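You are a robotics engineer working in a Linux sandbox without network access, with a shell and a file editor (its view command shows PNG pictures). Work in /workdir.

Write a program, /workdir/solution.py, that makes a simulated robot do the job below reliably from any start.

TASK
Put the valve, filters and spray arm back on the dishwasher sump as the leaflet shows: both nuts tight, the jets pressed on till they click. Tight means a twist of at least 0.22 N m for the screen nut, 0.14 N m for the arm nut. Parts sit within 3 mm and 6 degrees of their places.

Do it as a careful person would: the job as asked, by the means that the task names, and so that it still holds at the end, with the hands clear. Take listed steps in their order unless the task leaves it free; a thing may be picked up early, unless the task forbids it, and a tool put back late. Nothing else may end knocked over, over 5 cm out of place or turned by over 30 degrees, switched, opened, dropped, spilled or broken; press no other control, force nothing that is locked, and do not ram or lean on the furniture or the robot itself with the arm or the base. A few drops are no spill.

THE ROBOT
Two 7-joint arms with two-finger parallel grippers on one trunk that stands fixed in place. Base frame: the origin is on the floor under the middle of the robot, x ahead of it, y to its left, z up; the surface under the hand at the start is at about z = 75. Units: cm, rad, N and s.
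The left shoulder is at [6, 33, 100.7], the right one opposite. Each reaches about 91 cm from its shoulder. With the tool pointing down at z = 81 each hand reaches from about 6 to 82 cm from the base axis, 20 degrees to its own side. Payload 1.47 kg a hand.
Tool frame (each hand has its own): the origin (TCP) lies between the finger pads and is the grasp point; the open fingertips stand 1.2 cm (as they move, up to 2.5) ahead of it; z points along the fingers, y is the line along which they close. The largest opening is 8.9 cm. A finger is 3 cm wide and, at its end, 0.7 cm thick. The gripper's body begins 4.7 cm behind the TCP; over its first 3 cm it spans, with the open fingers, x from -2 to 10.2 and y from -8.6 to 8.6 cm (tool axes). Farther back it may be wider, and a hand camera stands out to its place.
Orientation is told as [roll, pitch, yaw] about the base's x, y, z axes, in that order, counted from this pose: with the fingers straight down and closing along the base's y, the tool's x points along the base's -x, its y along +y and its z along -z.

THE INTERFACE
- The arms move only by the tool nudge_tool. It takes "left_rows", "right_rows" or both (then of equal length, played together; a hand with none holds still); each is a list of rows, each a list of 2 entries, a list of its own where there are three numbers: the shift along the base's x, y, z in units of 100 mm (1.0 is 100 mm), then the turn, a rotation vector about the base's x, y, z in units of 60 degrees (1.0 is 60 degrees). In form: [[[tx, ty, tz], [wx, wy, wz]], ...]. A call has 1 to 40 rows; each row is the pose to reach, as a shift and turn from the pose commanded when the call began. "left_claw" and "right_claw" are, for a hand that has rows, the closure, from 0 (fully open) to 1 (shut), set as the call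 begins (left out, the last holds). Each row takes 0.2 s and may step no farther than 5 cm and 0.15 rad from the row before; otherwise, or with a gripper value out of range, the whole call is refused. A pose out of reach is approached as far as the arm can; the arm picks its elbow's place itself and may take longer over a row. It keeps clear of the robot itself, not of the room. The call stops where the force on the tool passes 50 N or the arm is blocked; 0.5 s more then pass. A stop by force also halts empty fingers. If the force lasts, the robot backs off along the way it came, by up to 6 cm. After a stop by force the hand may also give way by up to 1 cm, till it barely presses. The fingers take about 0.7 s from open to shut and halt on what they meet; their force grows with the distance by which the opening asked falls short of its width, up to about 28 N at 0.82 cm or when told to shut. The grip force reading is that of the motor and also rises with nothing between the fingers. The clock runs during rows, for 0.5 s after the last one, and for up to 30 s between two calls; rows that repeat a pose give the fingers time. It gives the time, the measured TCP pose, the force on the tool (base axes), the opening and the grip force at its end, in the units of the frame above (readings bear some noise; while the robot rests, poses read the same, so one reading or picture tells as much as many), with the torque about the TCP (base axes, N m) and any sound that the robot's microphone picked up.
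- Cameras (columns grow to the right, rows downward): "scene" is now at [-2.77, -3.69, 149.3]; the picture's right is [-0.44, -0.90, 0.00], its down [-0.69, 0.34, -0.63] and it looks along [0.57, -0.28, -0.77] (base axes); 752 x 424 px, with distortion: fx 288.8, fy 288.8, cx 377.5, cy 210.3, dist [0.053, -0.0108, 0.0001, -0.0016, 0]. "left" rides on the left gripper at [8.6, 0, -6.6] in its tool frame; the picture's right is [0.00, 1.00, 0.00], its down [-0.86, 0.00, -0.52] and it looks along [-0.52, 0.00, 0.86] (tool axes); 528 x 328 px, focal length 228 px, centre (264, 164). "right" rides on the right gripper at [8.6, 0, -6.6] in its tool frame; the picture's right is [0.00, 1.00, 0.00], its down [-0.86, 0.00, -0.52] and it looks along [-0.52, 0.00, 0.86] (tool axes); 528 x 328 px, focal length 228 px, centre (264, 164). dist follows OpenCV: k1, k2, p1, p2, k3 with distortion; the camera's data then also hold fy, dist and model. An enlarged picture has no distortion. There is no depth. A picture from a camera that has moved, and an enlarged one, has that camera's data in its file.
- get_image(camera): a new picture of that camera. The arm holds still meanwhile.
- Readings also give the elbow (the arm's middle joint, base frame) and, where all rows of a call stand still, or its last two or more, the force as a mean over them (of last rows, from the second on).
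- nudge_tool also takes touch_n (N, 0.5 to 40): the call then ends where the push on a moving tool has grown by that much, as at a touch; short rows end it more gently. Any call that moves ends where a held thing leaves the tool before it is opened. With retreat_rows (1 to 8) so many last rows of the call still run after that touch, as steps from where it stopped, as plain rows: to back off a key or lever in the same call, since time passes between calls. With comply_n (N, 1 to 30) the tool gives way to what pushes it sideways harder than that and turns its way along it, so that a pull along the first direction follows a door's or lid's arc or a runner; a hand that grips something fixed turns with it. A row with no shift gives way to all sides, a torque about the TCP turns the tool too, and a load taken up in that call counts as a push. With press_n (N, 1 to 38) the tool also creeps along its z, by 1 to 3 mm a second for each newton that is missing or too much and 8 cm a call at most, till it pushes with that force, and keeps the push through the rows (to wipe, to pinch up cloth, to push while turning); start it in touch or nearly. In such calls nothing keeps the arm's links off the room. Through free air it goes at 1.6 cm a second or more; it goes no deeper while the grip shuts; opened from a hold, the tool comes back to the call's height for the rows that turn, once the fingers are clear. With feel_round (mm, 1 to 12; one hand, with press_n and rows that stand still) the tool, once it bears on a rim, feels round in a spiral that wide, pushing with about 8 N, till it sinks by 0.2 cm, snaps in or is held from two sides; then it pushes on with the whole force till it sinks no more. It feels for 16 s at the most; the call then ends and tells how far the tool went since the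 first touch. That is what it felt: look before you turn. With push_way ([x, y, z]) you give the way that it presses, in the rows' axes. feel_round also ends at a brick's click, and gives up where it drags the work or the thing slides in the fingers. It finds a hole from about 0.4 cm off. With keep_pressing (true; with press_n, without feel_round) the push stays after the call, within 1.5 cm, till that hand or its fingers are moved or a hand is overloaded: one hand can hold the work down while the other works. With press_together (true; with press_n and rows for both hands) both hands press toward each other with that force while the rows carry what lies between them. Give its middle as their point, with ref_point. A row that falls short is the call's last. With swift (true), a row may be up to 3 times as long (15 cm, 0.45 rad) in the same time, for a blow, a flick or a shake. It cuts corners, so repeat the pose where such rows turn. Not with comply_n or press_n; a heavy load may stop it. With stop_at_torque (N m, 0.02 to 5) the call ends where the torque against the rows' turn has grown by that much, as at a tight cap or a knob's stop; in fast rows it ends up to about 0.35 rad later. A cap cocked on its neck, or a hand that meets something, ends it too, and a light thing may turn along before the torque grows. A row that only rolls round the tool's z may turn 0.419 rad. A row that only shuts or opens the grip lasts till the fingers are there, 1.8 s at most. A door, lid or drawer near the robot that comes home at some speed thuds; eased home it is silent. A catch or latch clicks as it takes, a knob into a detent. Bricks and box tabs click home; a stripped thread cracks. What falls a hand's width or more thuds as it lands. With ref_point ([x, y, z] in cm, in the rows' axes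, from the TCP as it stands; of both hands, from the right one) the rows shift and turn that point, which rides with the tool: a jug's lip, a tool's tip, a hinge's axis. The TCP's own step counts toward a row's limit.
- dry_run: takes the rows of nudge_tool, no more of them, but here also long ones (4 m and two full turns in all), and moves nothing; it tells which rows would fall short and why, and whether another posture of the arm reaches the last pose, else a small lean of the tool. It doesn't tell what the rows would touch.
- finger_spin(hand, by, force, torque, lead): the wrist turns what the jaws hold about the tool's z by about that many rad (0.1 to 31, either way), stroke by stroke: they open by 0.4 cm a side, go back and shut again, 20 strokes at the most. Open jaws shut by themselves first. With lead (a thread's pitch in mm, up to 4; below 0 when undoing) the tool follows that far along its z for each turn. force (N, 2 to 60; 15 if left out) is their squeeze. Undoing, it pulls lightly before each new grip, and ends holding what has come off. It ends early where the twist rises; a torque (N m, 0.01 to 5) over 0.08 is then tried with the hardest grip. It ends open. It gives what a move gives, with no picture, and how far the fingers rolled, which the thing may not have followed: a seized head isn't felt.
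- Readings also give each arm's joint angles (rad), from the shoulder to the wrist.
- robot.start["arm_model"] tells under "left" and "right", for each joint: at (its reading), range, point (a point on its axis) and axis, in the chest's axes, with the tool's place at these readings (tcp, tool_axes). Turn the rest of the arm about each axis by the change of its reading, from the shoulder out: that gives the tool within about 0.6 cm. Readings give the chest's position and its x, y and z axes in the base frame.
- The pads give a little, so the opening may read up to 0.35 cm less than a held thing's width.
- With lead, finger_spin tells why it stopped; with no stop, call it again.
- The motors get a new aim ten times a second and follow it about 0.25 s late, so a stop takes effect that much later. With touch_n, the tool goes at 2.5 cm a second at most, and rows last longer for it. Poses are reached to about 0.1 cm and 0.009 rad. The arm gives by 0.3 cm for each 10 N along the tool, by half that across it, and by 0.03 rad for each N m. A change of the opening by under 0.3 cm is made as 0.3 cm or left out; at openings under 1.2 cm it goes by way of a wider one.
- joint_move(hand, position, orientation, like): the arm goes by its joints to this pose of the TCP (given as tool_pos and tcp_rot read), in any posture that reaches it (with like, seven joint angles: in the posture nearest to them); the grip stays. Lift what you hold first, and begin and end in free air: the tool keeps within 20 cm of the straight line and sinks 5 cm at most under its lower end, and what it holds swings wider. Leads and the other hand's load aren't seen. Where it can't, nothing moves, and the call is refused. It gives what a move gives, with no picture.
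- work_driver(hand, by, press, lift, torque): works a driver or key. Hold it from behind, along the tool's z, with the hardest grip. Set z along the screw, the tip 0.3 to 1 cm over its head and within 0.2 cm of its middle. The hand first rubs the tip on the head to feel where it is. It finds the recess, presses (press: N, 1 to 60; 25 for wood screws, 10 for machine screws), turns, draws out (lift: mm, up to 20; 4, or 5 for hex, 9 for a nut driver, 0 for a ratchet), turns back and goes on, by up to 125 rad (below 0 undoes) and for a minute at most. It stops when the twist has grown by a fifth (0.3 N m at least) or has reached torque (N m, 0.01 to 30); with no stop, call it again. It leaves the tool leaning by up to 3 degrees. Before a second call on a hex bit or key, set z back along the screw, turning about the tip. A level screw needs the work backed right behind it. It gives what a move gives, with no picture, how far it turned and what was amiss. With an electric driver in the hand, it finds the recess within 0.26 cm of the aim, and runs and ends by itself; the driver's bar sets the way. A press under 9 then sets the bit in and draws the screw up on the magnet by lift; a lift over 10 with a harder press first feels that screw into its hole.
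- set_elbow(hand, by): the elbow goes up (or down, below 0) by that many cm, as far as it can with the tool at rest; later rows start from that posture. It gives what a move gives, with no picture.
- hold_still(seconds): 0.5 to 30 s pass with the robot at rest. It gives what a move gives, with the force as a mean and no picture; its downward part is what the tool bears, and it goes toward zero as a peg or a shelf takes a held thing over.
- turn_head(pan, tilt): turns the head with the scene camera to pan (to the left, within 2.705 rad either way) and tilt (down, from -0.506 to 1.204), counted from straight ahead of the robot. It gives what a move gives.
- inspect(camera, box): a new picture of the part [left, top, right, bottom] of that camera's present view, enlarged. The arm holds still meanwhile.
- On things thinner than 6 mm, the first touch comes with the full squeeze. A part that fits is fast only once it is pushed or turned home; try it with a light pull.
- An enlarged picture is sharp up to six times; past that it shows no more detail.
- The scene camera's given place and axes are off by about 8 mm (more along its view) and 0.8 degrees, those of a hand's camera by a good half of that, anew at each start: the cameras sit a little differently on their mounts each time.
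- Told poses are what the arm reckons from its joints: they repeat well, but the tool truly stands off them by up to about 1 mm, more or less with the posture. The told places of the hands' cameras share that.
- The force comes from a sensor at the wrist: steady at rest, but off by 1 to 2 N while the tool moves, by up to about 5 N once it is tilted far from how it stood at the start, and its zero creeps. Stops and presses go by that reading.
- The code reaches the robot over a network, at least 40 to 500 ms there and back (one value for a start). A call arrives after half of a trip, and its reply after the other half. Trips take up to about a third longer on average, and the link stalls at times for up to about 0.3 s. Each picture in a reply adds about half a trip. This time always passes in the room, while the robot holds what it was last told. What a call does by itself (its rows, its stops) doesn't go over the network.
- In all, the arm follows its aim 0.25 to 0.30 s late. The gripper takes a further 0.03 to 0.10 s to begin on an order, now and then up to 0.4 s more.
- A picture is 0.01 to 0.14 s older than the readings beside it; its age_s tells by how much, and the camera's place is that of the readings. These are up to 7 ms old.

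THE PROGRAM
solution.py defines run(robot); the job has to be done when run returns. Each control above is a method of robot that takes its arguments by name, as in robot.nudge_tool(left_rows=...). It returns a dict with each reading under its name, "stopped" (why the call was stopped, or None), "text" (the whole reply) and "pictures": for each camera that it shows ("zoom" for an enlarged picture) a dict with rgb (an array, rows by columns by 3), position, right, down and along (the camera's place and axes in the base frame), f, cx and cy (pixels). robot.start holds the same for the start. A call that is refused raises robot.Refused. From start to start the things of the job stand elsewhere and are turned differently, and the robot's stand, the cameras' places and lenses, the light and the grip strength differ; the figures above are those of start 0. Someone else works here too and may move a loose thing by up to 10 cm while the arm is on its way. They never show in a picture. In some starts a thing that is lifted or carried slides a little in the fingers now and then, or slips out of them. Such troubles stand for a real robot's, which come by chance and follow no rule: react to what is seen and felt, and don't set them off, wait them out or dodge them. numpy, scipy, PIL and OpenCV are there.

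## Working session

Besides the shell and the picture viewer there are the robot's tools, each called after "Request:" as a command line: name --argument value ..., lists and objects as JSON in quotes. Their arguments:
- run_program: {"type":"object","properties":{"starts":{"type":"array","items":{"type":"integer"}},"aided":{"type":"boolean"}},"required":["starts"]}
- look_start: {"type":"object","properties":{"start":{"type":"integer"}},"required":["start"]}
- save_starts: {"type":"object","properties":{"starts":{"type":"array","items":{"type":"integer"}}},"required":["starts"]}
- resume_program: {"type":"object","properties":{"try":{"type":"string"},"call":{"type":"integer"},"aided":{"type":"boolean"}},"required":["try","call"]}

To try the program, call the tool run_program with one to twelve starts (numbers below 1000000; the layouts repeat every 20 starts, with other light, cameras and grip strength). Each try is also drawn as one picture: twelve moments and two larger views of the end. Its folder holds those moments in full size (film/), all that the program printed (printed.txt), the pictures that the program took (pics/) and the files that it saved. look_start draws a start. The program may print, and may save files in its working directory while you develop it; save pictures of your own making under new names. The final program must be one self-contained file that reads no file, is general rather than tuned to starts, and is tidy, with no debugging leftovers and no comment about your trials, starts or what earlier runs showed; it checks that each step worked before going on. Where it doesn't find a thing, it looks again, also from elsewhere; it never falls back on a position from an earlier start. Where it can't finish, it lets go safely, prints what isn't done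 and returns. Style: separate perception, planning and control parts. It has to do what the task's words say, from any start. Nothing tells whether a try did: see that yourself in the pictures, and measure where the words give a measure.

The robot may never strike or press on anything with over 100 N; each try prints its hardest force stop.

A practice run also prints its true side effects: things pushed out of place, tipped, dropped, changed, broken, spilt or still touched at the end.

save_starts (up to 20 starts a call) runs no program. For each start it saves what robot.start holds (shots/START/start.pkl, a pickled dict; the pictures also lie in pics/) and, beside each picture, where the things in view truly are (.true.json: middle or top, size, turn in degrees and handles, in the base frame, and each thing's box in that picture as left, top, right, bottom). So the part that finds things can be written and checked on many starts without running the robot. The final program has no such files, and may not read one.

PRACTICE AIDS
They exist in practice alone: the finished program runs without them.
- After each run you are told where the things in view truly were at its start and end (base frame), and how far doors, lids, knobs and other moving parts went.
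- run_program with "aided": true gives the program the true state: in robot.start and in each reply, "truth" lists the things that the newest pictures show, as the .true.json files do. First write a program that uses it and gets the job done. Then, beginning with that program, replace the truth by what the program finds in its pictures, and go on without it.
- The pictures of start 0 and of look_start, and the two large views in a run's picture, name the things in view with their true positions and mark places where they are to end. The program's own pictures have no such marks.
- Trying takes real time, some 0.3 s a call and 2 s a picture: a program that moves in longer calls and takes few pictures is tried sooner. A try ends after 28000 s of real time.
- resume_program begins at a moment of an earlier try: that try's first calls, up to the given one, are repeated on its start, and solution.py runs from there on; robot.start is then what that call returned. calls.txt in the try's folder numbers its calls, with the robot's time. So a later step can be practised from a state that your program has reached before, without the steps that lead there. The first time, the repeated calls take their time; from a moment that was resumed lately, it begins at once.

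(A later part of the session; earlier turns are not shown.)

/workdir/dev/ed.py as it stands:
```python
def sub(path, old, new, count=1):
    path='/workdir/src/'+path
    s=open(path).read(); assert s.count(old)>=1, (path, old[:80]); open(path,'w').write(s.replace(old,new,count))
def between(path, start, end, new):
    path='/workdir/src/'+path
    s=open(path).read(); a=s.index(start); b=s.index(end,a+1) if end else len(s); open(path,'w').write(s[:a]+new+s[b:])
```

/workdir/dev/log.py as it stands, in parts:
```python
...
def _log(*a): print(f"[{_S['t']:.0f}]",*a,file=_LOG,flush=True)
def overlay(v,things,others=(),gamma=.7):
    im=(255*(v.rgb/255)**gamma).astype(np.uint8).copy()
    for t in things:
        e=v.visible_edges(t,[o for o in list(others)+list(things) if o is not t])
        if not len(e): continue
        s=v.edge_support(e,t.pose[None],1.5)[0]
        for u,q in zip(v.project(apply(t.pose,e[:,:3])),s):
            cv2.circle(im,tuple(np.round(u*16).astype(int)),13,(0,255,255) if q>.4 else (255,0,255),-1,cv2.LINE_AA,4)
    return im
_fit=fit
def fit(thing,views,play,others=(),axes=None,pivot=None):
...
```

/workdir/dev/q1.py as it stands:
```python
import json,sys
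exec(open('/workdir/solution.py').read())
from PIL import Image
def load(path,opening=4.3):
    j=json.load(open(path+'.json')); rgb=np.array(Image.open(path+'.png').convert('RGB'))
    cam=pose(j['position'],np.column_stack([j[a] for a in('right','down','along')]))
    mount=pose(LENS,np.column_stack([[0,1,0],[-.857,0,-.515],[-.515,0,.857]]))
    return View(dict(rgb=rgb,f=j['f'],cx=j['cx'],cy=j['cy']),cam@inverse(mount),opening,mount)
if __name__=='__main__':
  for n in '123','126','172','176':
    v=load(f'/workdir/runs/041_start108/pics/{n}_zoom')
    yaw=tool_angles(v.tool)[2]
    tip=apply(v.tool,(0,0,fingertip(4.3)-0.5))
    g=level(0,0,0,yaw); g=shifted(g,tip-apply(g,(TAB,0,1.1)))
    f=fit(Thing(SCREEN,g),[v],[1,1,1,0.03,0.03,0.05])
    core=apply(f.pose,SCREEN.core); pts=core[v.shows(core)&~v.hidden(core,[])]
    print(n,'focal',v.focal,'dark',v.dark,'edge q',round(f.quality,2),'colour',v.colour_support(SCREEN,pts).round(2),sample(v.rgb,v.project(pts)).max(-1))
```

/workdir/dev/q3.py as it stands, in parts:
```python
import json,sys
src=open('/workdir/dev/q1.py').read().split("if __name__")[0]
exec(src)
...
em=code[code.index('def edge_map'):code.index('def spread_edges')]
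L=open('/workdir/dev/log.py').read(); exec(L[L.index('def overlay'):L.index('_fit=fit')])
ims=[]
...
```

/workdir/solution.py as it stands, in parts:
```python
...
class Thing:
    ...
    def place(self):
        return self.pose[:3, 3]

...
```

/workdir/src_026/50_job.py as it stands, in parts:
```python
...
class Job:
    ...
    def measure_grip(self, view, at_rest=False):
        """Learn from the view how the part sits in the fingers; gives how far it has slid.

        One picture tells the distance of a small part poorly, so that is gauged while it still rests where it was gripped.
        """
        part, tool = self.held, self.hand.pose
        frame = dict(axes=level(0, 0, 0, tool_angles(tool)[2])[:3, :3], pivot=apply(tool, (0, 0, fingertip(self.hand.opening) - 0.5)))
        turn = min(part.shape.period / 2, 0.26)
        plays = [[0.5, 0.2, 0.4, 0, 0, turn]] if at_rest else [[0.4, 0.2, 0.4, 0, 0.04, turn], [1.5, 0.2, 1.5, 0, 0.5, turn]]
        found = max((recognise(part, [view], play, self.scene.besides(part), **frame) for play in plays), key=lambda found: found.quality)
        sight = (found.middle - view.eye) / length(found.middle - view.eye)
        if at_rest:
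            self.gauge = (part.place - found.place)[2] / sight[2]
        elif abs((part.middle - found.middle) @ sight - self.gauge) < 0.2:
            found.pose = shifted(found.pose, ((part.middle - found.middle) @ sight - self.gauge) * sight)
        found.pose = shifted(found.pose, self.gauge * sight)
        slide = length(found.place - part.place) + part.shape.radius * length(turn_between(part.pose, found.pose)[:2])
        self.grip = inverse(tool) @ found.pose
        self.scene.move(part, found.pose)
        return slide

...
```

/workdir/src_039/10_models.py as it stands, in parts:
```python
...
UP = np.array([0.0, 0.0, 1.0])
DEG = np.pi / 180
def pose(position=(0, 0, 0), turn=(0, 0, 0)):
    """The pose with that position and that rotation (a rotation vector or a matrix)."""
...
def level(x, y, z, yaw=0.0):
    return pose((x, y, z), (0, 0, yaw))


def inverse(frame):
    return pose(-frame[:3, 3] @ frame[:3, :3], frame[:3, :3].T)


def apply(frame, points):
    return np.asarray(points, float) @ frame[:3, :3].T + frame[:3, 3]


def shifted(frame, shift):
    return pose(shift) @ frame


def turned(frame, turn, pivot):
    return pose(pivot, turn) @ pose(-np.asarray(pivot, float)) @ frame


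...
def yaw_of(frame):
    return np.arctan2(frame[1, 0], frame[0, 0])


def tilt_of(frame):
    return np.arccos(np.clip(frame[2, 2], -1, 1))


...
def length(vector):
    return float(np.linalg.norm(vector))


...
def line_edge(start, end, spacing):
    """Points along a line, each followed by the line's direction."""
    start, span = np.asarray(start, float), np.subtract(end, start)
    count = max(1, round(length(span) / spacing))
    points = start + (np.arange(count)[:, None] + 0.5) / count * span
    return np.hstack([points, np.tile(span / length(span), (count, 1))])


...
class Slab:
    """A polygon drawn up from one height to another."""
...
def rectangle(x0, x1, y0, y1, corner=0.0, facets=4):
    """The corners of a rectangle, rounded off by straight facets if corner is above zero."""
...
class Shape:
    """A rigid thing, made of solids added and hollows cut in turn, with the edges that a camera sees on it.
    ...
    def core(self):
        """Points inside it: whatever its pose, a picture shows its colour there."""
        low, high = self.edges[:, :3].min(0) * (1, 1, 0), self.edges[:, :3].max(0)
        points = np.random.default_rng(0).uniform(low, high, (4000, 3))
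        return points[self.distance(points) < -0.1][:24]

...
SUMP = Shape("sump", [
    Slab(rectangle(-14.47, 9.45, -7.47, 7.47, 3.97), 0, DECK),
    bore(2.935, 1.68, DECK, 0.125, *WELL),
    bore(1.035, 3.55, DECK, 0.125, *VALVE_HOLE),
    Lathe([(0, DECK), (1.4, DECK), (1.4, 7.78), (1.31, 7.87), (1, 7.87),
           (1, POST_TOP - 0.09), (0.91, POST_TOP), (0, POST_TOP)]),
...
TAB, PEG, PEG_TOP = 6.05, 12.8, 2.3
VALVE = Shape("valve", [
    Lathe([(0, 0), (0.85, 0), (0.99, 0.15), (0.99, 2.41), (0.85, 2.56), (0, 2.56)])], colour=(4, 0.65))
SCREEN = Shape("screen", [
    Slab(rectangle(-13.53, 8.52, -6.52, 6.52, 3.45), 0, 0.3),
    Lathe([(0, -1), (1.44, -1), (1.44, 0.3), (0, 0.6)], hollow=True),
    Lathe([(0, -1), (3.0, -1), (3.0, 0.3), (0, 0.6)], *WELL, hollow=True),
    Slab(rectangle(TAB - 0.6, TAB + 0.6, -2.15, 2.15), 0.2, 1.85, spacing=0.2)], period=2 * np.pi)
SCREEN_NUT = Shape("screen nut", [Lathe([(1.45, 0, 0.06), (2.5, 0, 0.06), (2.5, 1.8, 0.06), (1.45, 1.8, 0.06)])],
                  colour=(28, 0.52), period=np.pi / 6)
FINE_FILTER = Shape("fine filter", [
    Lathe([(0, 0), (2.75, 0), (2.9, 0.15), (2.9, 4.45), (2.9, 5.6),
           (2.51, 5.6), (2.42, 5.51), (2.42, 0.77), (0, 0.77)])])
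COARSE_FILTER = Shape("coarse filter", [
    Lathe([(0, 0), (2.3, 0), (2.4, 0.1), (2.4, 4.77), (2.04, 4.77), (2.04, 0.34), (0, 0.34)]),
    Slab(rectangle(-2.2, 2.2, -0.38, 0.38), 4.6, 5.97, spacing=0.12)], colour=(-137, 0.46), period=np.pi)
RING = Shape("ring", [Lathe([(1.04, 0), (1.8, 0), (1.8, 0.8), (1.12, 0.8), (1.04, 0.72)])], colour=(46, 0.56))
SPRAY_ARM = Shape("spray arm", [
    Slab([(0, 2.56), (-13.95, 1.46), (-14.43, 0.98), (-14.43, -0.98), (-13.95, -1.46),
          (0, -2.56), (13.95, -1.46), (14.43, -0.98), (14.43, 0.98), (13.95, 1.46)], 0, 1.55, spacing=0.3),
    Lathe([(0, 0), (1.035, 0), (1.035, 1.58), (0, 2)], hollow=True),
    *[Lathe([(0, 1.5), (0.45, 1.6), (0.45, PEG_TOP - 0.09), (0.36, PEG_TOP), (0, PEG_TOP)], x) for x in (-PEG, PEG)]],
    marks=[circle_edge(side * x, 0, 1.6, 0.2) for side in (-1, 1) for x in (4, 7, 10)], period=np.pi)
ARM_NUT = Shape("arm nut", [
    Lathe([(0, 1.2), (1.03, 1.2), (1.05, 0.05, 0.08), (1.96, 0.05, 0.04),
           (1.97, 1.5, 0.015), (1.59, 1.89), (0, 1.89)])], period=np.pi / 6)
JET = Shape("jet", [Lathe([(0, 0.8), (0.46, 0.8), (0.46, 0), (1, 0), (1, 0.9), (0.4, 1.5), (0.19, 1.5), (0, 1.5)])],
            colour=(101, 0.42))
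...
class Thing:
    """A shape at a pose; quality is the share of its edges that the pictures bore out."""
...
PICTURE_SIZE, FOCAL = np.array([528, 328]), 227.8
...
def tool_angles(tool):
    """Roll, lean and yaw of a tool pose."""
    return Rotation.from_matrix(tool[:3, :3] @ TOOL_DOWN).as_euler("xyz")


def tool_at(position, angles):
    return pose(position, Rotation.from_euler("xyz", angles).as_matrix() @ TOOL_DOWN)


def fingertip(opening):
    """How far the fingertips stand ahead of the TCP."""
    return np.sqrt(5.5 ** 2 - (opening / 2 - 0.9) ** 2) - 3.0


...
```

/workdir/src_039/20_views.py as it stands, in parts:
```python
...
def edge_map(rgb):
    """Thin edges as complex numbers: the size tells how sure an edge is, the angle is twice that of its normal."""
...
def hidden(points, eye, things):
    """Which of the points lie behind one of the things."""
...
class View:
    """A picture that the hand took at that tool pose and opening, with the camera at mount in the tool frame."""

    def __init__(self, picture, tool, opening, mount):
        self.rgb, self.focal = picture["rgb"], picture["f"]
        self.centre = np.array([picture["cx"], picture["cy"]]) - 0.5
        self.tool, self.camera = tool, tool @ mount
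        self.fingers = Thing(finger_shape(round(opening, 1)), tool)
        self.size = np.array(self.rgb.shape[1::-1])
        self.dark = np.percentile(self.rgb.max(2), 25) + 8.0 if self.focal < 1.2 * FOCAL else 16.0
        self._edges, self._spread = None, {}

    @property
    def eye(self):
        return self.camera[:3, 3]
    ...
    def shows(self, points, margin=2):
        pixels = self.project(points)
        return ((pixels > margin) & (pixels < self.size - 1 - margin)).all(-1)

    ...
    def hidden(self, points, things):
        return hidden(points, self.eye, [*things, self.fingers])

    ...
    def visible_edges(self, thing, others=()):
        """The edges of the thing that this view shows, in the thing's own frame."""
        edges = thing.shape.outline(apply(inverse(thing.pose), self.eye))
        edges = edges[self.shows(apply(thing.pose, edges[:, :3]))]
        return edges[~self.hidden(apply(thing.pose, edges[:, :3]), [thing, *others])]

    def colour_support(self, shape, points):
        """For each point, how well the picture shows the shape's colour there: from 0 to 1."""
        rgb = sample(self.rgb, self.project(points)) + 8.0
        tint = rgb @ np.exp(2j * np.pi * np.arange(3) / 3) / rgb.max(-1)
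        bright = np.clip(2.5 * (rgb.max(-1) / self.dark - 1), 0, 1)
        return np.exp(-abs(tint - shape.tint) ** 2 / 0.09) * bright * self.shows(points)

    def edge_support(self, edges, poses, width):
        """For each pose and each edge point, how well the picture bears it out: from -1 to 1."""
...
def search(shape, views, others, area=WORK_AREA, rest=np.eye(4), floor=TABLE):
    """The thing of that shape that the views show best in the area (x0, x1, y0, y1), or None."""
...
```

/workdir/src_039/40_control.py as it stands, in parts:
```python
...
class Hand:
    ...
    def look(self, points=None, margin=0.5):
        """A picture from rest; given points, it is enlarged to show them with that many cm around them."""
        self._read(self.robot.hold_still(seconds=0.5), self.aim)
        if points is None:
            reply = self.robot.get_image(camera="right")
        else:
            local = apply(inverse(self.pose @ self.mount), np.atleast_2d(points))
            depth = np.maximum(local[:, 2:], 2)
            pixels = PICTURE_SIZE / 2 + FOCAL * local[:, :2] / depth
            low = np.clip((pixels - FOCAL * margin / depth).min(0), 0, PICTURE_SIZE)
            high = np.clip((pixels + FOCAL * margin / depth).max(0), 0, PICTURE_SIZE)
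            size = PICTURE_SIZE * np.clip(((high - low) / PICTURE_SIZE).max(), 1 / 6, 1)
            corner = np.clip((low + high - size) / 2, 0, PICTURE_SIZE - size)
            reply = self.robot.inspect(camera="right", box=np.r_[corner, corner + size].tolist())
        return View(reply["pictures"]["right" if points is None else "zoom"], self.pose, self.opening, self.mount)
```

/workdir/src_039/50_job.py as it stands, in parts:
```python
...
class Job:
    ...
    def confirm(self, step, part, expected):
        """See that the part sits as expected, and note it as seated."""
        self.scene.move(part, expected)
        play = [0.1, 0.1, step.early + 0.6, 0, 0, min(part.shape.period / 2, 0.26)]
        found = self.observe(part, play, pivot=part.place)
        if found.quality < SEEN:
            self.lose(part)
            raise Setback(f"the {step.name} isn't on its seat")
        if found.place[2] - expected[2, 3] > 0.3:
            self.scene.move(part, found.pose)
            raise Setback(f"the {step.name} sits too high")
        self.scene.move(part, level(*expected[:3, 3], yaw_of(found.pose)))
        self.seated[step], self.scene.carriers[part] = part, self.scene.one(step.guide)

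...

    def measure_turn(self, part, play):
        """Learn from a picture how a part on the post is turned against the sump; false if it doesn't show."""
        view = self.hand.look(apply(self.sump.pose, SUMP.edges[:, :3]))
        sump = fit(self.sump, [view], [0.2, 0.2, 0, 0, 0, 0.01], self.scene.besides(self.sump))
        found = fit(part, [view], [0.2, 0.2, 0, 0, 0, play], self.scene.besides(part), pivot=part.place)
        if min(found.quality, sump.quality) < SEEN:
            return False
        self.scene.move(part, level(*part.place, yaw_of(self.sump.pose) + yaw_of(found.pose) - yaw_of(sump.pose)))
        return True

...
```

View /workdir/pics/q3.png

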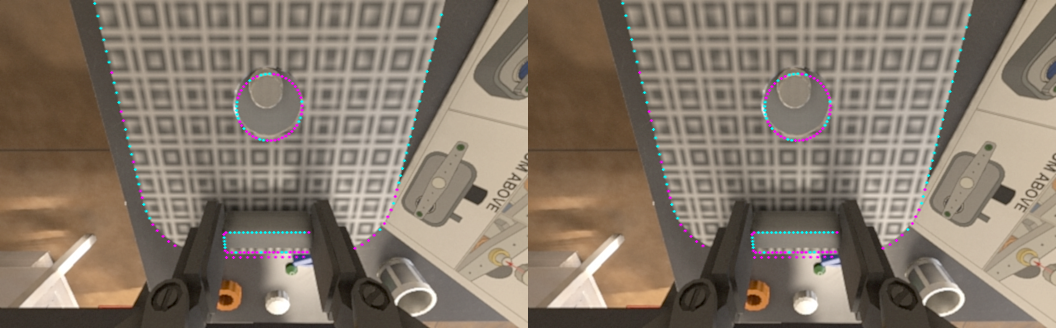

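```bash
cd /workdir; cat > dev/q4.py <<'EOF'
exec(open('/workdir/dev/q1.py').read().split("if __name__")[0])
L=open('/workdir/dev/log.py').read(); exec(L[L.index('def overlay'):L.index('_fit=fit')])
v=load(f'/workdir/runs/041_start108/pics/123_zoom')
yaw=tool_angles(v.tool)[2]; print(tool_angles(v.tool)/DEG)
tip=apply(v.tool,(0,0,fingertip(4.3)-0.5))
g=level(0,0,0,yaw); g=shifted(g,tip-apply(g,(TAB,0,1.1)))
print('guess',g[:3,3],yaw_of(g)/DEG)
for g in g,turned(g,np.pi*UP,tip):
  f=fit(Thing(SCREEN,g),[v],[1,1,1,0.03,0.03,0.05]); print(f.quality,f.place,tilt_of(f.pose)/DEG)
  if f.quality>.5: grip=inverse(v.tool)@f.pose; ims=[overlay(v,[f])]
w=load(f'/workdir/runs/041_start108/pics/126_zoom'); t=Thing(SCREEN,w.tool@grip); print(t.place,tilt_of(t.pose)/DEG,tool_angles(w.tool)/DEG)
e=w.visible_edges(t); print('as gripped',w.edge_support(e,t.pose[None],1.5).mean())
f=fit(t,[w],[.4,.15,.4,0,.04,.03]); print(f.quality,f.place-t.place,tilt_of(f.pose)/DEG)
ims+=[overlay(w,[t]),overlay(w,[f])]
em=edge_map(w.rgb); ims.append(np.repeat((255*abs(em)).astype(np.uint8)[...,None],3,2))
cv2.imwrite('/workdir/pics/q3.png',np.vstack([np.hstack(ims[:2]),np.hstack(ims[2:])])[...,::-1])
EOF
python3 dev/q4.py
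```

```text
[  -0.26321946    7.67607446 -144.90745439]
guess [ 85.39893502 -29.49974348  75.12213209] -144.90745438708578
0.6504969596862793 [ 85.38264836 -29.73607636  75.31956284] 0.6011712725152358
0.20327988266944885 [ 76.52676404 -36.18111293  74.3292124 ] 0.9578708545112167
[ 64.39814238 -30.08806138  92.60256899] 1.3162550328984979 [ 2.82639102e-02  8.01209714e+00 -1.79930744e+02]
as gripped 0.37876454
0.38798922300338745 [ 0.00942294 -0.01042007 -0.02741864] 1.3167894366233792
```

View /workdir/pics/q3.png

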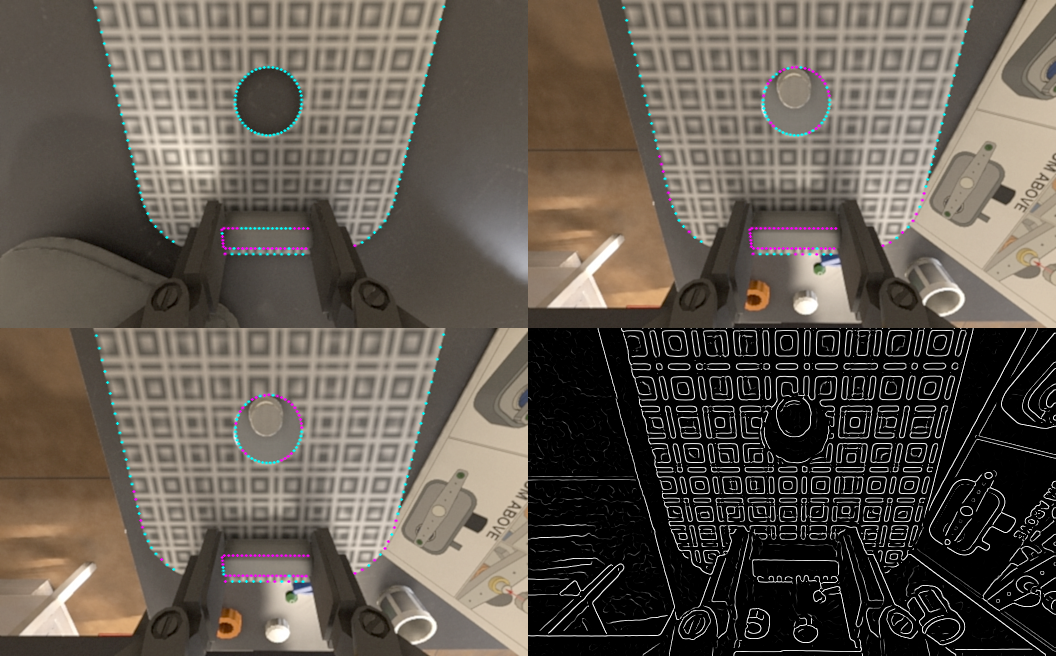

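```bash
cd /workdir; head -3 runs/039_start46/pics.txt; wc -l runs/039_start46/pics.txt; ls runs/039_start46/pics | grep -c png; ls runs/039_start46/pics | grep png | head -8; ls runs/032*/pics.txt runs/029*/pics.txt | wc -l; nproc
cat > dev/replay.py <<'EOF'
import json,glob,re,pickle,sys,collections
exec(''.join(open(f).read() for f in sorted(glob.glob('/workdir/src/*.py'))))
from PIL import Image
np.set_printoptions(precision=2,suppress=True,linewidth=200)
SH={s.name:s for s in (SUMP,VALVE,SCREEN,SCREEN_NUT,FINE_FILTER,COARSE_FILTER,RING,SPRAY_ARM,ARM_NUT,JET)}
def records(run):
    mount,sump=pickle.load(open(run+'/cal.pkl','rb'))
    rows=np.loadtxt(run+'/pics.txt'); files=[f for f in sorted(glob.glob(run+'/pics/*.png'),key=lambda f:int(f.split('/')[-1].split('_')[0])) if not f.split('/')[-1].startswith('000')]
    assert len(rows)==len(files),(run,len(rows),len(files))
    for l in open(run+'/log.txt'):
        m=re.search(r'\[(\d+)\]\s+fit(\d+) (\w+) ([a-z ]+) q ([-\d.]+) d \[.*?\] at \[(.*?)\] yaw ([-\d.]+) tilt ([-\d.]+)',l)
        if not m or m[3] in('take_stock','follow_sump'): continue
        i=abs(rows[:,0]-float(m[1])).argmin(); r=rows[i]
        def view(i=i,r=r):
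            j=json.load(open(files[i][:-4]+'.json')); rgb=np.array(Image.open(files[i]).convert('RGB'))
            return View(dict(rgb=rgb,f=j['f'],cx=j['cx'],cy=j['cy']),tool_at(r[1:4],r[4:7]),r[7],mount)
        yield dict(run=run,n=m[2],who=m[3],name=m[4],q=float(m[5]),pose=level(*map(float,m[6].split()),float(m[7])*DEG),tilt=float(m[8]),view=view,sump=Thing(SUMP,sump),file=files[i])
RUNS=sorted(glob.glob('/workdir/runs/029_*')+glob.glob('/workdir/runs/03[129]_*'))
if __name__=='__main__':
    D=collections.defaultdict(list)
    for run in RUNS:
        for r in records(run):
            if r['who'] in('pick','grip','confirm','tighten') and r['q']>.3 and r['tilt']<5:
                v=r['view'](); s=SH[r['name']]; core=apply(r['pose'],s.core); pts=core[v.shows(core)&~v.hidden(core,[r['sump']])]
                c=v.colour_support(s,pts).mean() if len(pts)>2 else 1
                D[r['who'],r['name']].append((r['q']*c**.5,c))
    for k in sorted(D):
        a=np.sort(np.array(D[k]),0); print(f'{k[0]:9}{k[1]:14} n {len(a):3} q low',a[:4,0],'med',np.median(a[:,0]).round(2),' colour low',a[:2,1],'med',np.median(a[:,1]).round(2))
EOF
python3 dev/replay.py
```

```text
13.6 55.93 -31.95 115.99 0.0 -0.002 -1.573 8.88 0.0334 -0.1435 0.0574 0.0555 -0.0726 0.0381
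20.1 38.05 -44.05 110.0 0.002 0.262 -3.137 8.88 -0.1163 -0.1665 0.0242 0.0217 0.0265 0.0284
24.9 37.96 -18.0 110.01 -0.004 0.265 3.134 8.88 -0.0909 -0.1357 0.0138 0.0278 0.0291 0.0695
96 runs/039_start46/pics.txt
99
000_left.png
000_right.png
000_scene.png
009_right.png
013_right.png
017_right.png
020_right.png
024_right.png
10
2ls: cannot access 'runs/029*/pics.txt': No such file or directory
Traceback (most recent call last):
  File "/workdir/dev/replay.py", line 22, in <module>
    for r in records(run):
             ~~~~~~~^^^^^
  File "/workdir/dev/replay.py", line 7, in records
    mount,sump=pickle.load(open(run+'/cal.pkl','rb'))
                           ~~~~^^^^^^^^^^^^^^^^^^^^^
FileNotFoundError: [Errno 2] No such file or directory: '/workdir/runs/029_start13/cal.pkl'
```

```bash
cd /workdir; sed -i "s#^RUNS=.*#RUNS=[r for r in sorted(glob.glob('/workdir/runs/03[129]_*')+glob.glob('/workdir/runs/04[2-9]_*')) if glob.glob(r+'/pics.txt') and glob.glob(r+'/cal.pkl')]#" dev/replay.py; python3 dev/replay.py
```

```text
confirm  arm nut        n  12 q low [0.53 0.53 0.55 0.56] med 0.58  colour low [0.84 0.88] med 0.94
confirm  coarse filter  n  12 q low [0.36 0.37 0.38 0.4 ] med 0.41  colour low [0.59 0.6 ] med 0.66
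confirm  fine filter    n  12 q low [0.51 0.57 0.58 0.58] med 0.6  colour low [0.81 0.88] med 0.94
confirm  jet            n  24 q low [0.64 0.66 0.68 0.68] med 0.74  colour low [0.8 0.8] med 0.83
confirm  ring           n  24 q low [0.62 0.62 0.62 0.63] med 0.68  colour low [0.75 0.79] med 0.83
confirm  screen         n  12 q low [0.4  0.43 0.47 0.48] med 0.5  colour low [0.94 0.96] med 0.98
confirm  screen nut     n  12 q low [0.46 0.47 0.48 0.48] med 0.5  colour low [0.69 0.74] med 0.77
confirm  spray arm      n  12 q low [0.44 0.47 0.47 0.5 ] med 0.52  colour low [0.9  0.93] med 0.95
confirm  valve          n  12 q low [0.61 0.62 0.65 0.65] med 0.67  colour low [0.89 0.9 ] med 0.94
grip     arm nut        n  24 q low [0.48 0.49 0.5  0.5 ] med 0.62  colour low [0.82 0.88] med 0.93
grip     coarse filter  n  25 q low [0.4  0.41 0.42 0.44] med 0.48  colour low [0.41 0.44] med 0.6
grip     fine filter    n  24 q low [0.59 0.62 0.62 0.62] med 0.65  colour low [0.88 0.89] med 0.93
grip     jet            n  51 q low [0.51 0.52 0.52 0.52] med 0.58  colour low [0.58 0.59] med 0.78
grip     ring           n  48 q low [0.54 0.55 0.56 0.57] med 0.62  colour low [0.57 0.68] med 0.82
grip     screen         n  30 q low [0.25 0.34 0.35 0.38] med 0.54  colour low [0.32 0.46] med 0.96
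grip     screen nut     n  24 q low [0.51 0.53 0.53 0.53] med 0.6  colour low [0.58 0.62] med 0.73
grip     spray arm      n  38 q low [0.31 0.47 0.49 0.5 ] med 0.56  colour low [0.82 0.84] med 0.95
grip     valve          n  26 q low [0.6  0.61 0.62 0.63] med 0.67  colour low [0.83 0.85] med 0.94
pick     arm nut        n  24 q low [0.6  0.64 0.64 0.67] med 0.7  colour low [0.89 0.9 ] med 0.96
pick     coarse filter  n  25 q low [0.46 0.52 0.55 0.56] med 0.6  colour low [0.5  0.63] med 0.77
pick     fine filter    n  24 q low [0.58 0.6  0.61 0.61] med 0.68  colour low [0.83 0.89] med 0.92
pick     jet            n  54 q low [0.66 0.66 0.67 0.67] med 0.73  colour low [0.6  0.66] med 0.81
pick     ring           n  48 q low [0.37 0.43 0.43 0.56] med 0.69  colour low [0.23 0.3 ] med 0.83
pick     screen         n  28 q low [0.53 0.54 0.54 0.57] med 0.65  colour low [0.87 0.88] med 0.97
pick     screen nut     n  25 q low [0.42 0.47 0.48 0.48] med 0.57  colour low [0.42 0.5 ] med 0.74
pick     spray arm      n  44 q low [0.48 0.48 0.49 0.5 ] med 0.59  colour low [0.83 0.83] med 0.96
pick     valve          n  25 q low [0.74 0.75 0.76 0.76] med 0.78  colour low [0.85 0.87] med 0.94
tighten  arm nut        n  12 q low [0.53 0.53 0.55 0.57] med 0.59  colour low [0.85 0.88] med 0.93
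tighten  screen nut     n  12 q low [0.46 0.47 0.47 0.47] med 0.49  colour low [0.7 0.7] med 0.75
```

```bash
cd /workdir; cat > dev/q5.py <<'EOF'
exec(open('/workdir/dev/replay.py').read().split("if __name__")[0])
base=SCREEN.pieces[:3]; R=rectangle(TAB-.6,TAB+.6,-2.15,2.15)
def foot(sp): return [line_edge((*R[i-1],.3),(*R[i],.3),sp) for i in range(4)]
V={'old':SCREEN,
   'top.5':Shape('screen',base+[Slab(R,.2,1.85,spacing=.5)],period=2*np.pi),
   'top.5+foot':Shape('screen',base+[Slab(R,.2,1.85,spacing=.5)],foot(.3),period=2*np.pi),
   'top1+foot':Shape('screen',base+[Slab(R,.2,1.85,spacing=1.1)],foot(.3),period=2*np.pi)}
D=collections.defaultdict(list); tops=[]
for run in RUNS:
    k=0
    for r in records(run):
        if r['name']!='screen' or r['tilt']>3 or r['who']=='sight': continue
        v=r['view'](); who=r['who']+('_up' if r['who']=='grip' and r['pose'][2,3]>80 else '')+('_held' if r['who']=='measure_turn' and v.tool[2,3]<90 else '')
        if who.startswith('measure'):
            k+=1
            if k%2: continue
        oth=[r['sump']]
        res=[fit(Thing(s,r['pose']),[v],[.3,.3,.3,.01,.03,.02] if who.startswith('grip') else [.2,.2,0,0,0,.04],oth) for s in V.values()]
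        D[who].append([f.quality for f in res]+[length(f.place-res[0].place) for f in res[1:]])
        t=res[0]; e=v.visible_edges(Thing(V['top.5+foot'],t.pose),oth); s=v.edge_support(e,t.pose[None],1.5)[0]
        tab=(abs(e[:,0]-TAB)<.7)&(abs(e[:,1])<2.3); hole=np.hypot(e[:,0],e[:,1])<1.6
        tops.append((who,[s[m].mean() if m.any() else np.nan for m in (tab&(e[:,2]>1),tab&(e[:,2]<1),hole,~tab&~hole)]))
print(list(V))
for k in D:
    a=np.array(D[k]); print(f'{k:18} n {len(a)} min',a[:,:4].min(0),'med',np.median(a[:,:4],0),'moved max',a[:,4:].max(0),' top/foot/hole/rest',np.nanmean([t for w,t in tops if w==k],0))
EOF
time python3 dev/q5.py
```

```text
['old', 'top.5', 'top.5+foot', 'top1+foot']
pick               n 28 min [0.54 0.6  0.59 0.61] med [0.66 0.7  0.68 0.7 ] moved max [0.02 0.02 0.02]  top/foot/hole/rest [0.41 0.16 0.77 0.71]
grip               n 14 min [0.6  0.7  0.65 0.68] med [0.69 0.74 0.73 0.75] moved max [0.01 0.01 0.01]  top/foot/hole/rest [0.42 0.15 0.79 0.78]
grip_up            n 16 min [0.38 0.39 0.39 0.38] med [0.45 0.47 0.46 0.47] moved max [0.02 0.03 0.04]  top/foot/hole/rest [0.39 0.2  0.36 0.59]
confirm            n 12 min [0.39 0.43 0.37 0.39] med [0.51 0.51 0.5  0.5 ] moved max [0.02 0.02 0.02]  top/foot/hole/rest [0.48 0.23 0.49 0.51]
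measure_turn_held  n 39 min [0.35 0.36 0.29 0.31] med [0.42 0.46 0.39 0.41] moved max [0.07 0.07 0.09]  top/foot/hole/rest [ 0.29 -0.21  0.67  0.39]
measure_turn       n 16 min [0.46 0.47 0.44 0.44] med [0.57 0.57 0.58 0.58] moved max [0.03 0.02 0.03]  top/foot/hole/rest [0.58 0.48 0.38 0.58]
real	1m15.200s
user	1m14.786s
sys	0m1.092s
```

```bash
cd /workdir; ls runs/041_start103/pics | grep png | sed -n 17,42p | tr '\n' ' '; echo; awk '$1>=58 && $1<=100' runs/041_start103/calls.txt | cut -c1-100 | tr '\n' ';'; echo;  ls runs/041_start101/pics | grep png | tail -45 | tr '\n' ' '
```

```text
062_zoom.png 069_zoom.png 072_zoom.png 077_zoom.png 081_zoom.png 084_zoom.png 088_zoom.png 091_zoom.png 105_zoom.png 110_right.png 114_right.png 117_right.png 120_right.png 124_right.png 127_zoom.png 130_zoom.png 136_zoom.png 139_zoom.png 143_zoom.png 146_zoom.png 160_zoom.png 164_zoom.png 176_zoom.png 185_zoom.png 188_zoom.png 194_zoom.png 
58 171.8 s nudge_tool;59 175.2 s nudge_tool;60 176.5 s hold_still;61 176.7 s inspect;62 178.9 s nudge_tool;63 180.2 s hold_still;64 180.4 s inspect;65 185.2 s nudge_tool;66 186.5 s hold_still;67 186.8 s inspect;68 189.9 s nudge_tool;69 191.2 s hold_still;70 191.4 s inspect;71 194.2 s nudge_tool;72 195.6 s hold_still;73 195.8 s inspect;74 199.2 s nudge_tool;75 200.3 s nudge_tool;76 209.2 s nudge_tool;77 210.7 s nudge_tool;78 212.0 s nudge_tool;79 213.4 s nudge_tool;80 214.9 s nudge_tool;81 215.8 s nudge_tool;82 217.6 s nudge_tool;83 219.8 s nudge_tool;84 221.1 s hold_still;85 221.4 s inspect;86 223.5 s nudge_tool;87 228.3 s nudge_tool;88 229.6 s hold_still;89 230.0 s get_image;90 235.3 s nudge_tool;91 236.7 s hold_still;92 237.0 s get_image;93 240.5 s nudge_tool;94 241.8 s hold_still;95 242.1 s get_image;96 245.7 s nudge_tool;97 247.0 s hold_still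;98 247.3 s get_image;99 250.8 s nudge_tool;100 252.2 s hold_still;
340_zoom.png 347_zoom.png 350_zoom.png 356_zoom.png 359_zoom.png 362_zoom.png 368_zoom.png 395_zoom.png 399_zoom.png 402_zoom.png 407_zoom.png 410_zoom.png 413_zoom.png 416_zoom.png 439_right.png 442_right.png 445_right.png 448_right.png 452_right.png 455_zoom.png 458_zoom.png 461_right.png 464_right.png 467_zoom.png 470_zoom.png 474_zoom.png 477_zoom.png 480_zoom.png 494_zoom.png 497_zoom.png 508_zoom.png 517_zoom.png 522_zoom.png 525_zoom.png 530_zoom.png 533_zoom.png 540_right.png 543_right.png 547_zoom.png 550_zoom.png 555_zoom.png 558_zoom.png 561_zoom.png 573_zoom.png 576_zoom.png 
```

```bash
cd /workdir; python3 - <<'EOF'
import cv2, numpy as np
def m(d,ns,out):
    ims=[cv2.resize(cv2.imread(d+f'{n}_zoom.png'),(528,328)) for n in ns]
    ims=[(255*(i/255)**.75).astype(np.uint8) for i in ims]
    for i,n in zip(ims,ns): cv2.putText(i,n,(5,20),0,.6,(0,255,255),2)
    cv2.imwrite(out,np.vstack([np.hstack(ims[k:k+2]) for k in range(0,len(ims),2)]))
m('runs/041_start103/pics/',['084','088','091','105','127','160'],'pics/m103.png')
m('runs/041_start101/pics/',['410','413','416','477','480','494'],'pics/m101.png')
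EOF
awk '$1>=335 && $1<=385' runs/041_start101/calls.txt | cut -c1-100 | sed 's/nudge_tool/n/; s/ s / /' | tr '\n' ';'
```

```text
335 845.5 n;336 849.0 n;337 850.5 n;338 851.8 n;339 852.9 n;340 855.2 n;341 884.5 finger_spin;342 885.6 n;343 915.1 finger_spin;344 916.2 n;345 952.7 finger_spin;346 954.5 n;347 956.8 n;348 958.1 n;349 959.7 joint_move;350 961.4 n;351 962.8 hold_still;352 963.1 inspect;353 965.2 n;354 966.6 hold_still;355 966.9 inspect;356 972.7 n;357 974.0 hold_still;358 974.4 inspect;359 976.2 n;360 977.5 n;361 981.3 n;362 982.6 hold_still;363 983.0 inspect;364 985.3 n;365 986.6 hold_still;366 987.0 inspect;367 993.1 n;368 994.4 hold_still;369 994.7 inspect;370 1001.4 n;371 1002.7 hold_still;372 1003.0 inspect;373 1005.5 n;374 1006.8 n;375 1009.3 n;376 1010.8 n;377 1012.3 n;378 1013.8 n;379 1015.3 n;380 1016.8 n;381 1018.4 n;382 1019.9 n;383 1021.4 n;384 1022.9 n;385 1024.4 n;
```

View /workdir/pics/m103.png

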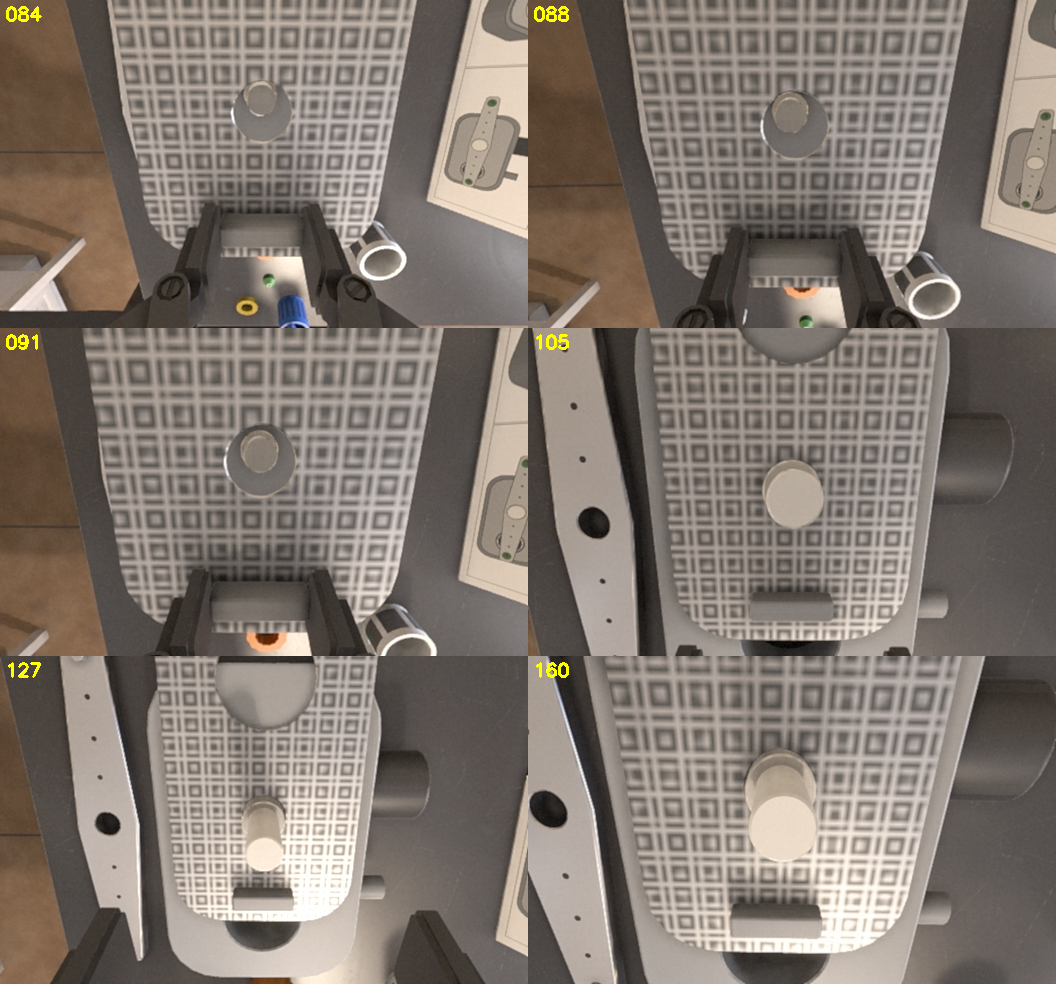

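View /workdir/pics/m101.png

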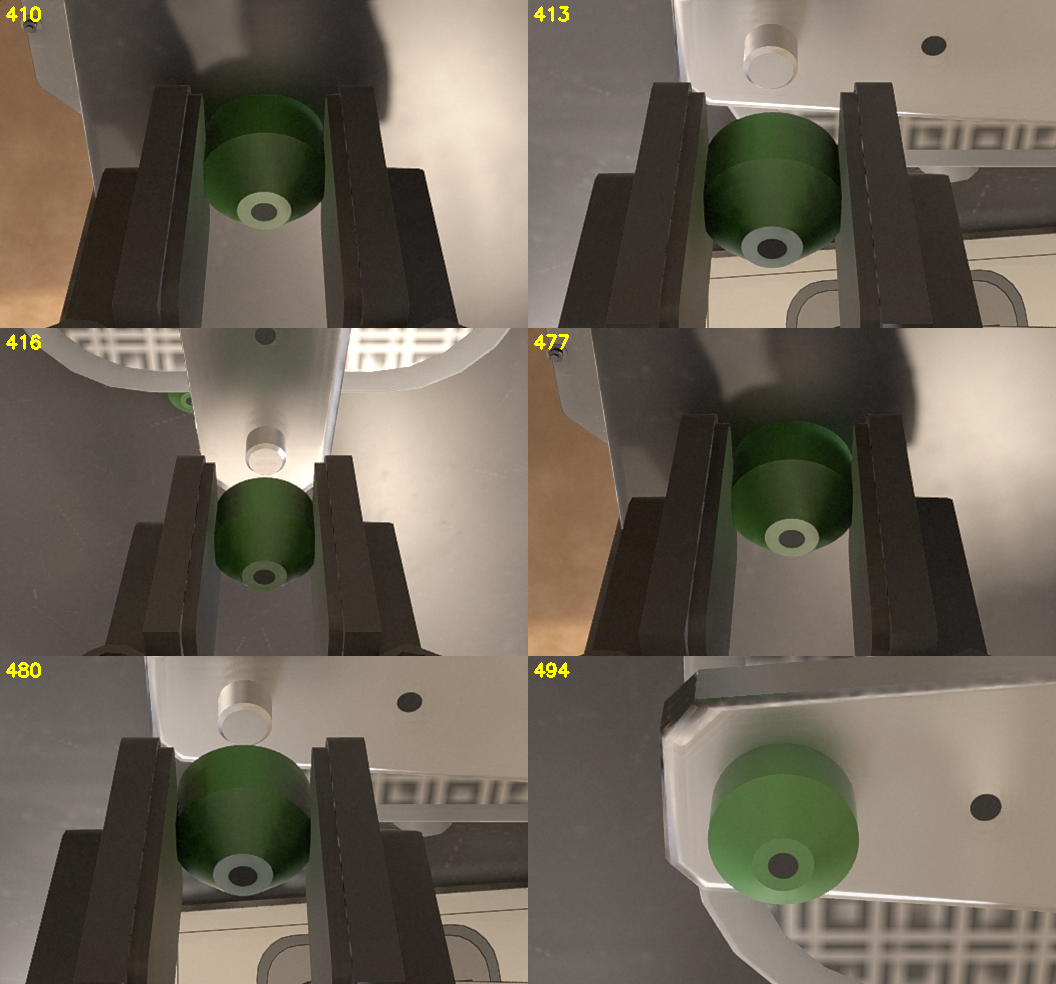

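```bash
cd /workdir; python3 - <<'EOF'
exec(open('/workdir/dev/ed.py').read())
sub('10_models.py', "0.2, 1.85, spacing=0.2)]", "0.2, 1.85, spacing=0.5)]")
sub('20_views.py', '''    """A picture that the hand took at that tool pose and opening, with the camera at mount in the tool frame."""

    def __init__(self, picture, tool, opening, mount):''', '''    """A picture that the hand took at that tool pose and opening, with the camera at mount in the tool frame.

    An overview holds enough of the table to tell how dark that is; a close picture may hold none of it.
    """

    def __init__(self, picture, tool, opening, mount, overview):''')
sub('20_views.py', "+ 8.0 if self.focal < 1.2 * FOCAL else 16.0", "+ 8.0 if overview else 16.0")
sub('40_control.py', '''        return View(reply["pictures"]["right" if points is None else "zoom"], self.pose, self.opening, self.mount)''',
'''        picture = reply["pictures"]["right" if points is None else "zoom"]
        return View(picture, self.pose, self.opening, self.mount, overview=points is None)''')
EOF
grep -n "View(" src/*.py dev/log.py; sed -i 's/r\[7\],mount)/r[7],mount,files[i].endswith("right.png"))/' dev/replay.py; dev/mk.sh
```

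```text
src/40_control.py:158:        return View(picture, self.pose, self.opening, self.mount, overview=points is None)
ok
```

Request:
run_program --starts '[108]' --aided true

```text
start 108: the program ran to its end; ended at 1116 s after 483 calls; force stops 0; side effects: none; picture: runs/042_start108/film.png
truly, at the start (base frame, cm): check valve middle [39.8, -26.0, 76.3], turned -10.0 degrees; filter screen middle [88.5, -33.3, 75.9], turned 35.0 degrees; fine filter middle [35.2, -51.2, 77.8], turned 75.0 degrees; coarse filter middle [43.6, -35.7, 78.0], turned 110.0 degrees; thrust ring middle [25.7, -16.6, 75.4], turned 99.0 degrees; spray arm middle [60.7, -16.6, 76.1], turned 176.0 degrees; thrust ring middle [37.6, -18.5, 75.4], turned -108.0 degrees; screen nut middle [30.7, -23.4, 75.9], turned 180.0 degrees; arm nut middle [28.8, -32.1, 76.0], turned -167.0 degrees; spray jet middle [36.2, -34.2, 75.7], turned -97.0 degrees; spray jet middle [36.8, -42.3, 75.7], turned 49.0 degrees; dishwasher leaflet middle [63.1, -61.0, 88.3], turned 166.0 degrees; dishwasher sump middle [62.0, -32.2, 81.4], turned -180.0 degrees
truly, at the end (base frame, cm): check valve middle [70.0, -26.8, 79.9], turned -13.0 degrees; filter screen middle [62.0, -29.9, 82.1], turned -180.0 degrees; fine filter middle [55.9, -30.0, 79.4], turned 60.0 degrees; coarse filter middle [55.9, -30.0, 80.2], turned -179.0 degrees; spray arm middle [64.5, -29.9, 85.2], turned 1.0 degrees; thrust ring middle [64.5, -29.9, 86.1], turned 73.0 degrees; screen nut middle [64.5, -29.9, 82.4], turned 176.0 degrees; arm nut middle [64.5, -29.9, 87.7], turned -162.0 degrees; spray jet middle [51.7, -30.0, 86.5], turned -8.0 degrees; spray jet middle [77.3, -29.8, 86.5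], turned -43.0 degrees; dishwasher sump middle [62.0, -32.1, 81.4], turned -180.0 degrees; dishwasher leaflet middle [63.1, -61.0, 88.3], turned 166.0 degrees
screen: the screen isn't where it was
screen: the screen sits too high
Done.
```

```bash
cd /workdir; awk '/take screen$/{f=1} /take screen nut/{f=0} f' runs/042_start108/log.txt | grep -v "take_stock\|search" | cut -c1-175
```

```text
[165] take screen
[165] check_seat screen
[165] pick screen
[171]   fit007 pick screen q 0.71 d [-0.01  0.06  0.  ] at [ 86.44 -34.82  75.  ] yaw -144.7 tilt 0.0
[173]         truth filter screen [ 89.5 -25.1  75.9] 35.0 0
[178]   fit008 pick screen q 0.07 d [-0.52  0.15  0.07] at [ 85.93 -34.67  75.07] yaw -144.7 tilt 0.0
[178] !! SETBACK the screen isn't where it was
[178] recover
[181]      through [ 81.19 -38.04  89.3 ] F [-0.5 -0.2  0.1] w 2.84 []
[210]   fit009 follow_sump sump q 0.72 d [0.03 0.01 0.  ] at [ 64.53 -29.97  75.02] yaw 0.1 tilt 0.0
[215]   fit010 follow_sump sump q 0.71 d [-0.02  0.03  0.  ] at [ 64.48 -29.95  75.02] yaw 0.2 tilt 0.0
[215] take screen
[215] check_seat screen
[226] examine screen
[231] pick screen
[237]   fit020 pick screen q 0.70 d [-0.01  0.07  0.  ] at [ 87.38 -26.5   75.  ] yaw -144.7 tilt 0.0
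[244]   fit021 pick screen q 0.72 d [0.04 0.01 0.  ] at [ 87.42 -26.5   75.  ] yaw -144.7 tilt 0.0
[247]      close_on -> None [ 82.22 -30.06  78.22] [  -0.   15. -145.] F [-0.5 -0.3  0.6] w 4.4
[248]   fit022 grip screen q 0.71 d [-0.02  0.07 -0.03] at [ 87.36 -26.43  74.97] yaw -144.8 tilt 0.2
[248] put_in screen
[248]         truth filter screen [ 67.  -30.1  93.3] 0.0 0
[254]   fit023 grip screen q 0.50 d [ 0.01  0.02 -0.02] at [ 64.55 -30.02  92.26] yaw -179.6 tilt 0.1
[254]   fit024 sight sump q 0.57 d [-0.02  0.01  0.  ] at [ 64.48 -29.97  75.02] yaw 0.2 tilt 0.0
[254]         truth filter screen [ 67.  -30.   89.4] 0.0 0
[257]         truth filter screen [ 67.  -30.   83.5] 0.0 0
[266]         truth filter screen [ 67.  -30.   83.1] 0.0 0
[267]         truth filter screen [ 66.9 -30.   82.1] 0.0 0
[272]   fit025 confirm screen q 0.47 d [-0.03  0.03  0.31] at [ 64.45 -29.93  81.46] yaw -179.7 tilt 0.0
[272] !! SETBACK the screen sits too high
[272] recover
[301]   fit026 follow_sump sump q 0.68 d [0.01 0.01 0.  ] at [ 64.5  -29.96  75.02] yaw 0.1 tilt 0.0
[306]   fit027 follow_sump sump q 0.59 d [-0.01 -0.02  0.  ] at [ 64.49 -30.    75.02] yaw 0.2 tilt 0.0
[306] take screen
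[306] check_seat screen
[306] pick screen
[314]   fit037 pick screen q 0.50 d [0.04 0.01 0.  ] at [ 64.5  -29.92  81.46] yaw -179.5 tilt 0.0
[321]   fit038 pick screen q 0.49 d [-0.07  0.   -0.19] at [ 64.42 -29.92  81.27] yaw -179.5 tilt 0.0
[323]      close_on -> None [ 58.41 -29.96  84.29] [   0.   -0. -179.] F [-0.6 -0.4  0.9] w 4.4
[325]   fit039 grip screen q 0.53 d [-0.06 -0.01 -0.26] at [ 64.43 -29.94  81.2 ] yaw -180.0 tilt 0.5
[325] put_in screen
[329]   fit040 grip screen q 0.57 d [ 0.03 -0.02 -0.03] at [ 64.57 -30.02  92.29] yaw 179.9 tilt 0.3
[329]   fit041 sight sump q 0.53 d [-0.05  0.01  0.  ] at [ 64.45 -29.97  75.02] yaw 0.2 tilt 0.0
[348]   fit042 confirm screen q 0.57 d [-0.02  0.02  0.05] at [ 64.43 -29.95  81.2 ] yaw -179.8 tilt 0.0
[348] turn_to screen
[351]   fit043 measure_turn sump q 0.58 d [ 0.01 -0.03  0.  ] at [ 64.51 -30.01  75.02] yaw 0.2 tilt 0.0
[351]   fit044 measure_turn screen q 0.44 d [-0.07 -0.01  0.  ] at [ 64.38 -29.98  81.15] yaw -179.8 tilt 0.0
[361]      close_on -> None [ 58.42 -29.98  83.95] [  -0.    0. -180.] F [-0.9 -0.4  0.6] w 4.4
[361]         truth filter screen [ 64.5 -27.5  82.2] 90.0 0
[376]   fit045 measure_turn sump q 0.53 d [ 0.02 -0.    0.  ] at [ 64.52 -29.98  75.02] yaw 0.2 tilt 0.0
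[376]   fit046 measure_turn screen q 0.50 d [ 0.04 -0.06  0.  ] at [ 64.49 -30.03  81.15] yaw -90.1 tilt 0.0
[387]      close_on -> None [ 64.48 -36.05  84.1 ] [-0.  0. 90.] F [-0.3 -0.5  0.1] w 4.4
[387]         truth filter screen [ 62.  -30.   82.2] 180.0 0
[395]   fit047 measure_turn sump q 0.46 d [-0.08  0.01  0.  ] at [ 64.42 -29.97  75.02] yaw -0.1 tilt 0.0
[395]   fit048 measure_turn screen q 0.47 d [-0.02  0.03  0.  ] at [ 64.43 -29.94  81.15] yaw 0.2 tilt 0.0
[397]   fit049 measure_turn sump q 0.45 d [-0.02 -0.02  0.  ] at [ 64.48 -30.    75.02] yaw 0.1 tilt 0.0
[397]   fit050 measure_turn screen q 0.49 d [0.07 0.04 0.  ] at [ 64.52 -29.93  81.15] yaw -0.2 tilt 0.0
[400]   fit051 measure_turn sump q 0.44 d [-0.   -0.01  0.  ] at [ 64.49 -29.98  75.02] yaw 0.3 tilt 0.0
[400]   fit052 measure_turn screen q 0.51 d [ 0.1  -0.01  0.  ] at [ 64.54 -29.98  81.15] yaw 0.2 tilt 0.0
[408]   fit053 measure_turn sump q 0.50 d [ 0.02 -0.    0.  ] at [ 64.52 -29.98  75.02] yaw 0.1 tilt 0.0
[408]   fit054 measure_turn screen q 0.60 d [0.07 0.02 0.  ] at [ 64.51 -29.95  81.15] yaw 0.1 tilt 0.0
```

```bash
cd /workdir; python3 - <<'EOF'
exec(open('/workdir/dev/ed.py').read())
sub('50_job.py', '''        """See that the part sits as expected, and note it as seated."""
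''', '''        """See that the part sits as expected, and note it as seated.

        The height of the screen and of the spray arm shows only roughly; the nut that follows each checks it closely.
        """
''')
sub('50_job.py', "        if found.place[2] - expected[2, 3] > 0.3:", "        if found.place[2] - expected[2, 3] > (0.55 if part.shape in (SCREEN, SPRAY_ARM) else 0.3):")
EOF
dev/mk.sh final; awk 'length>120' solution.py | wc -l; cp -r src src_043; md5sum solution.py
```

```text
ok
0
2999a5e3c3ce174d1efce9c5d5db7e08  solution.py
```

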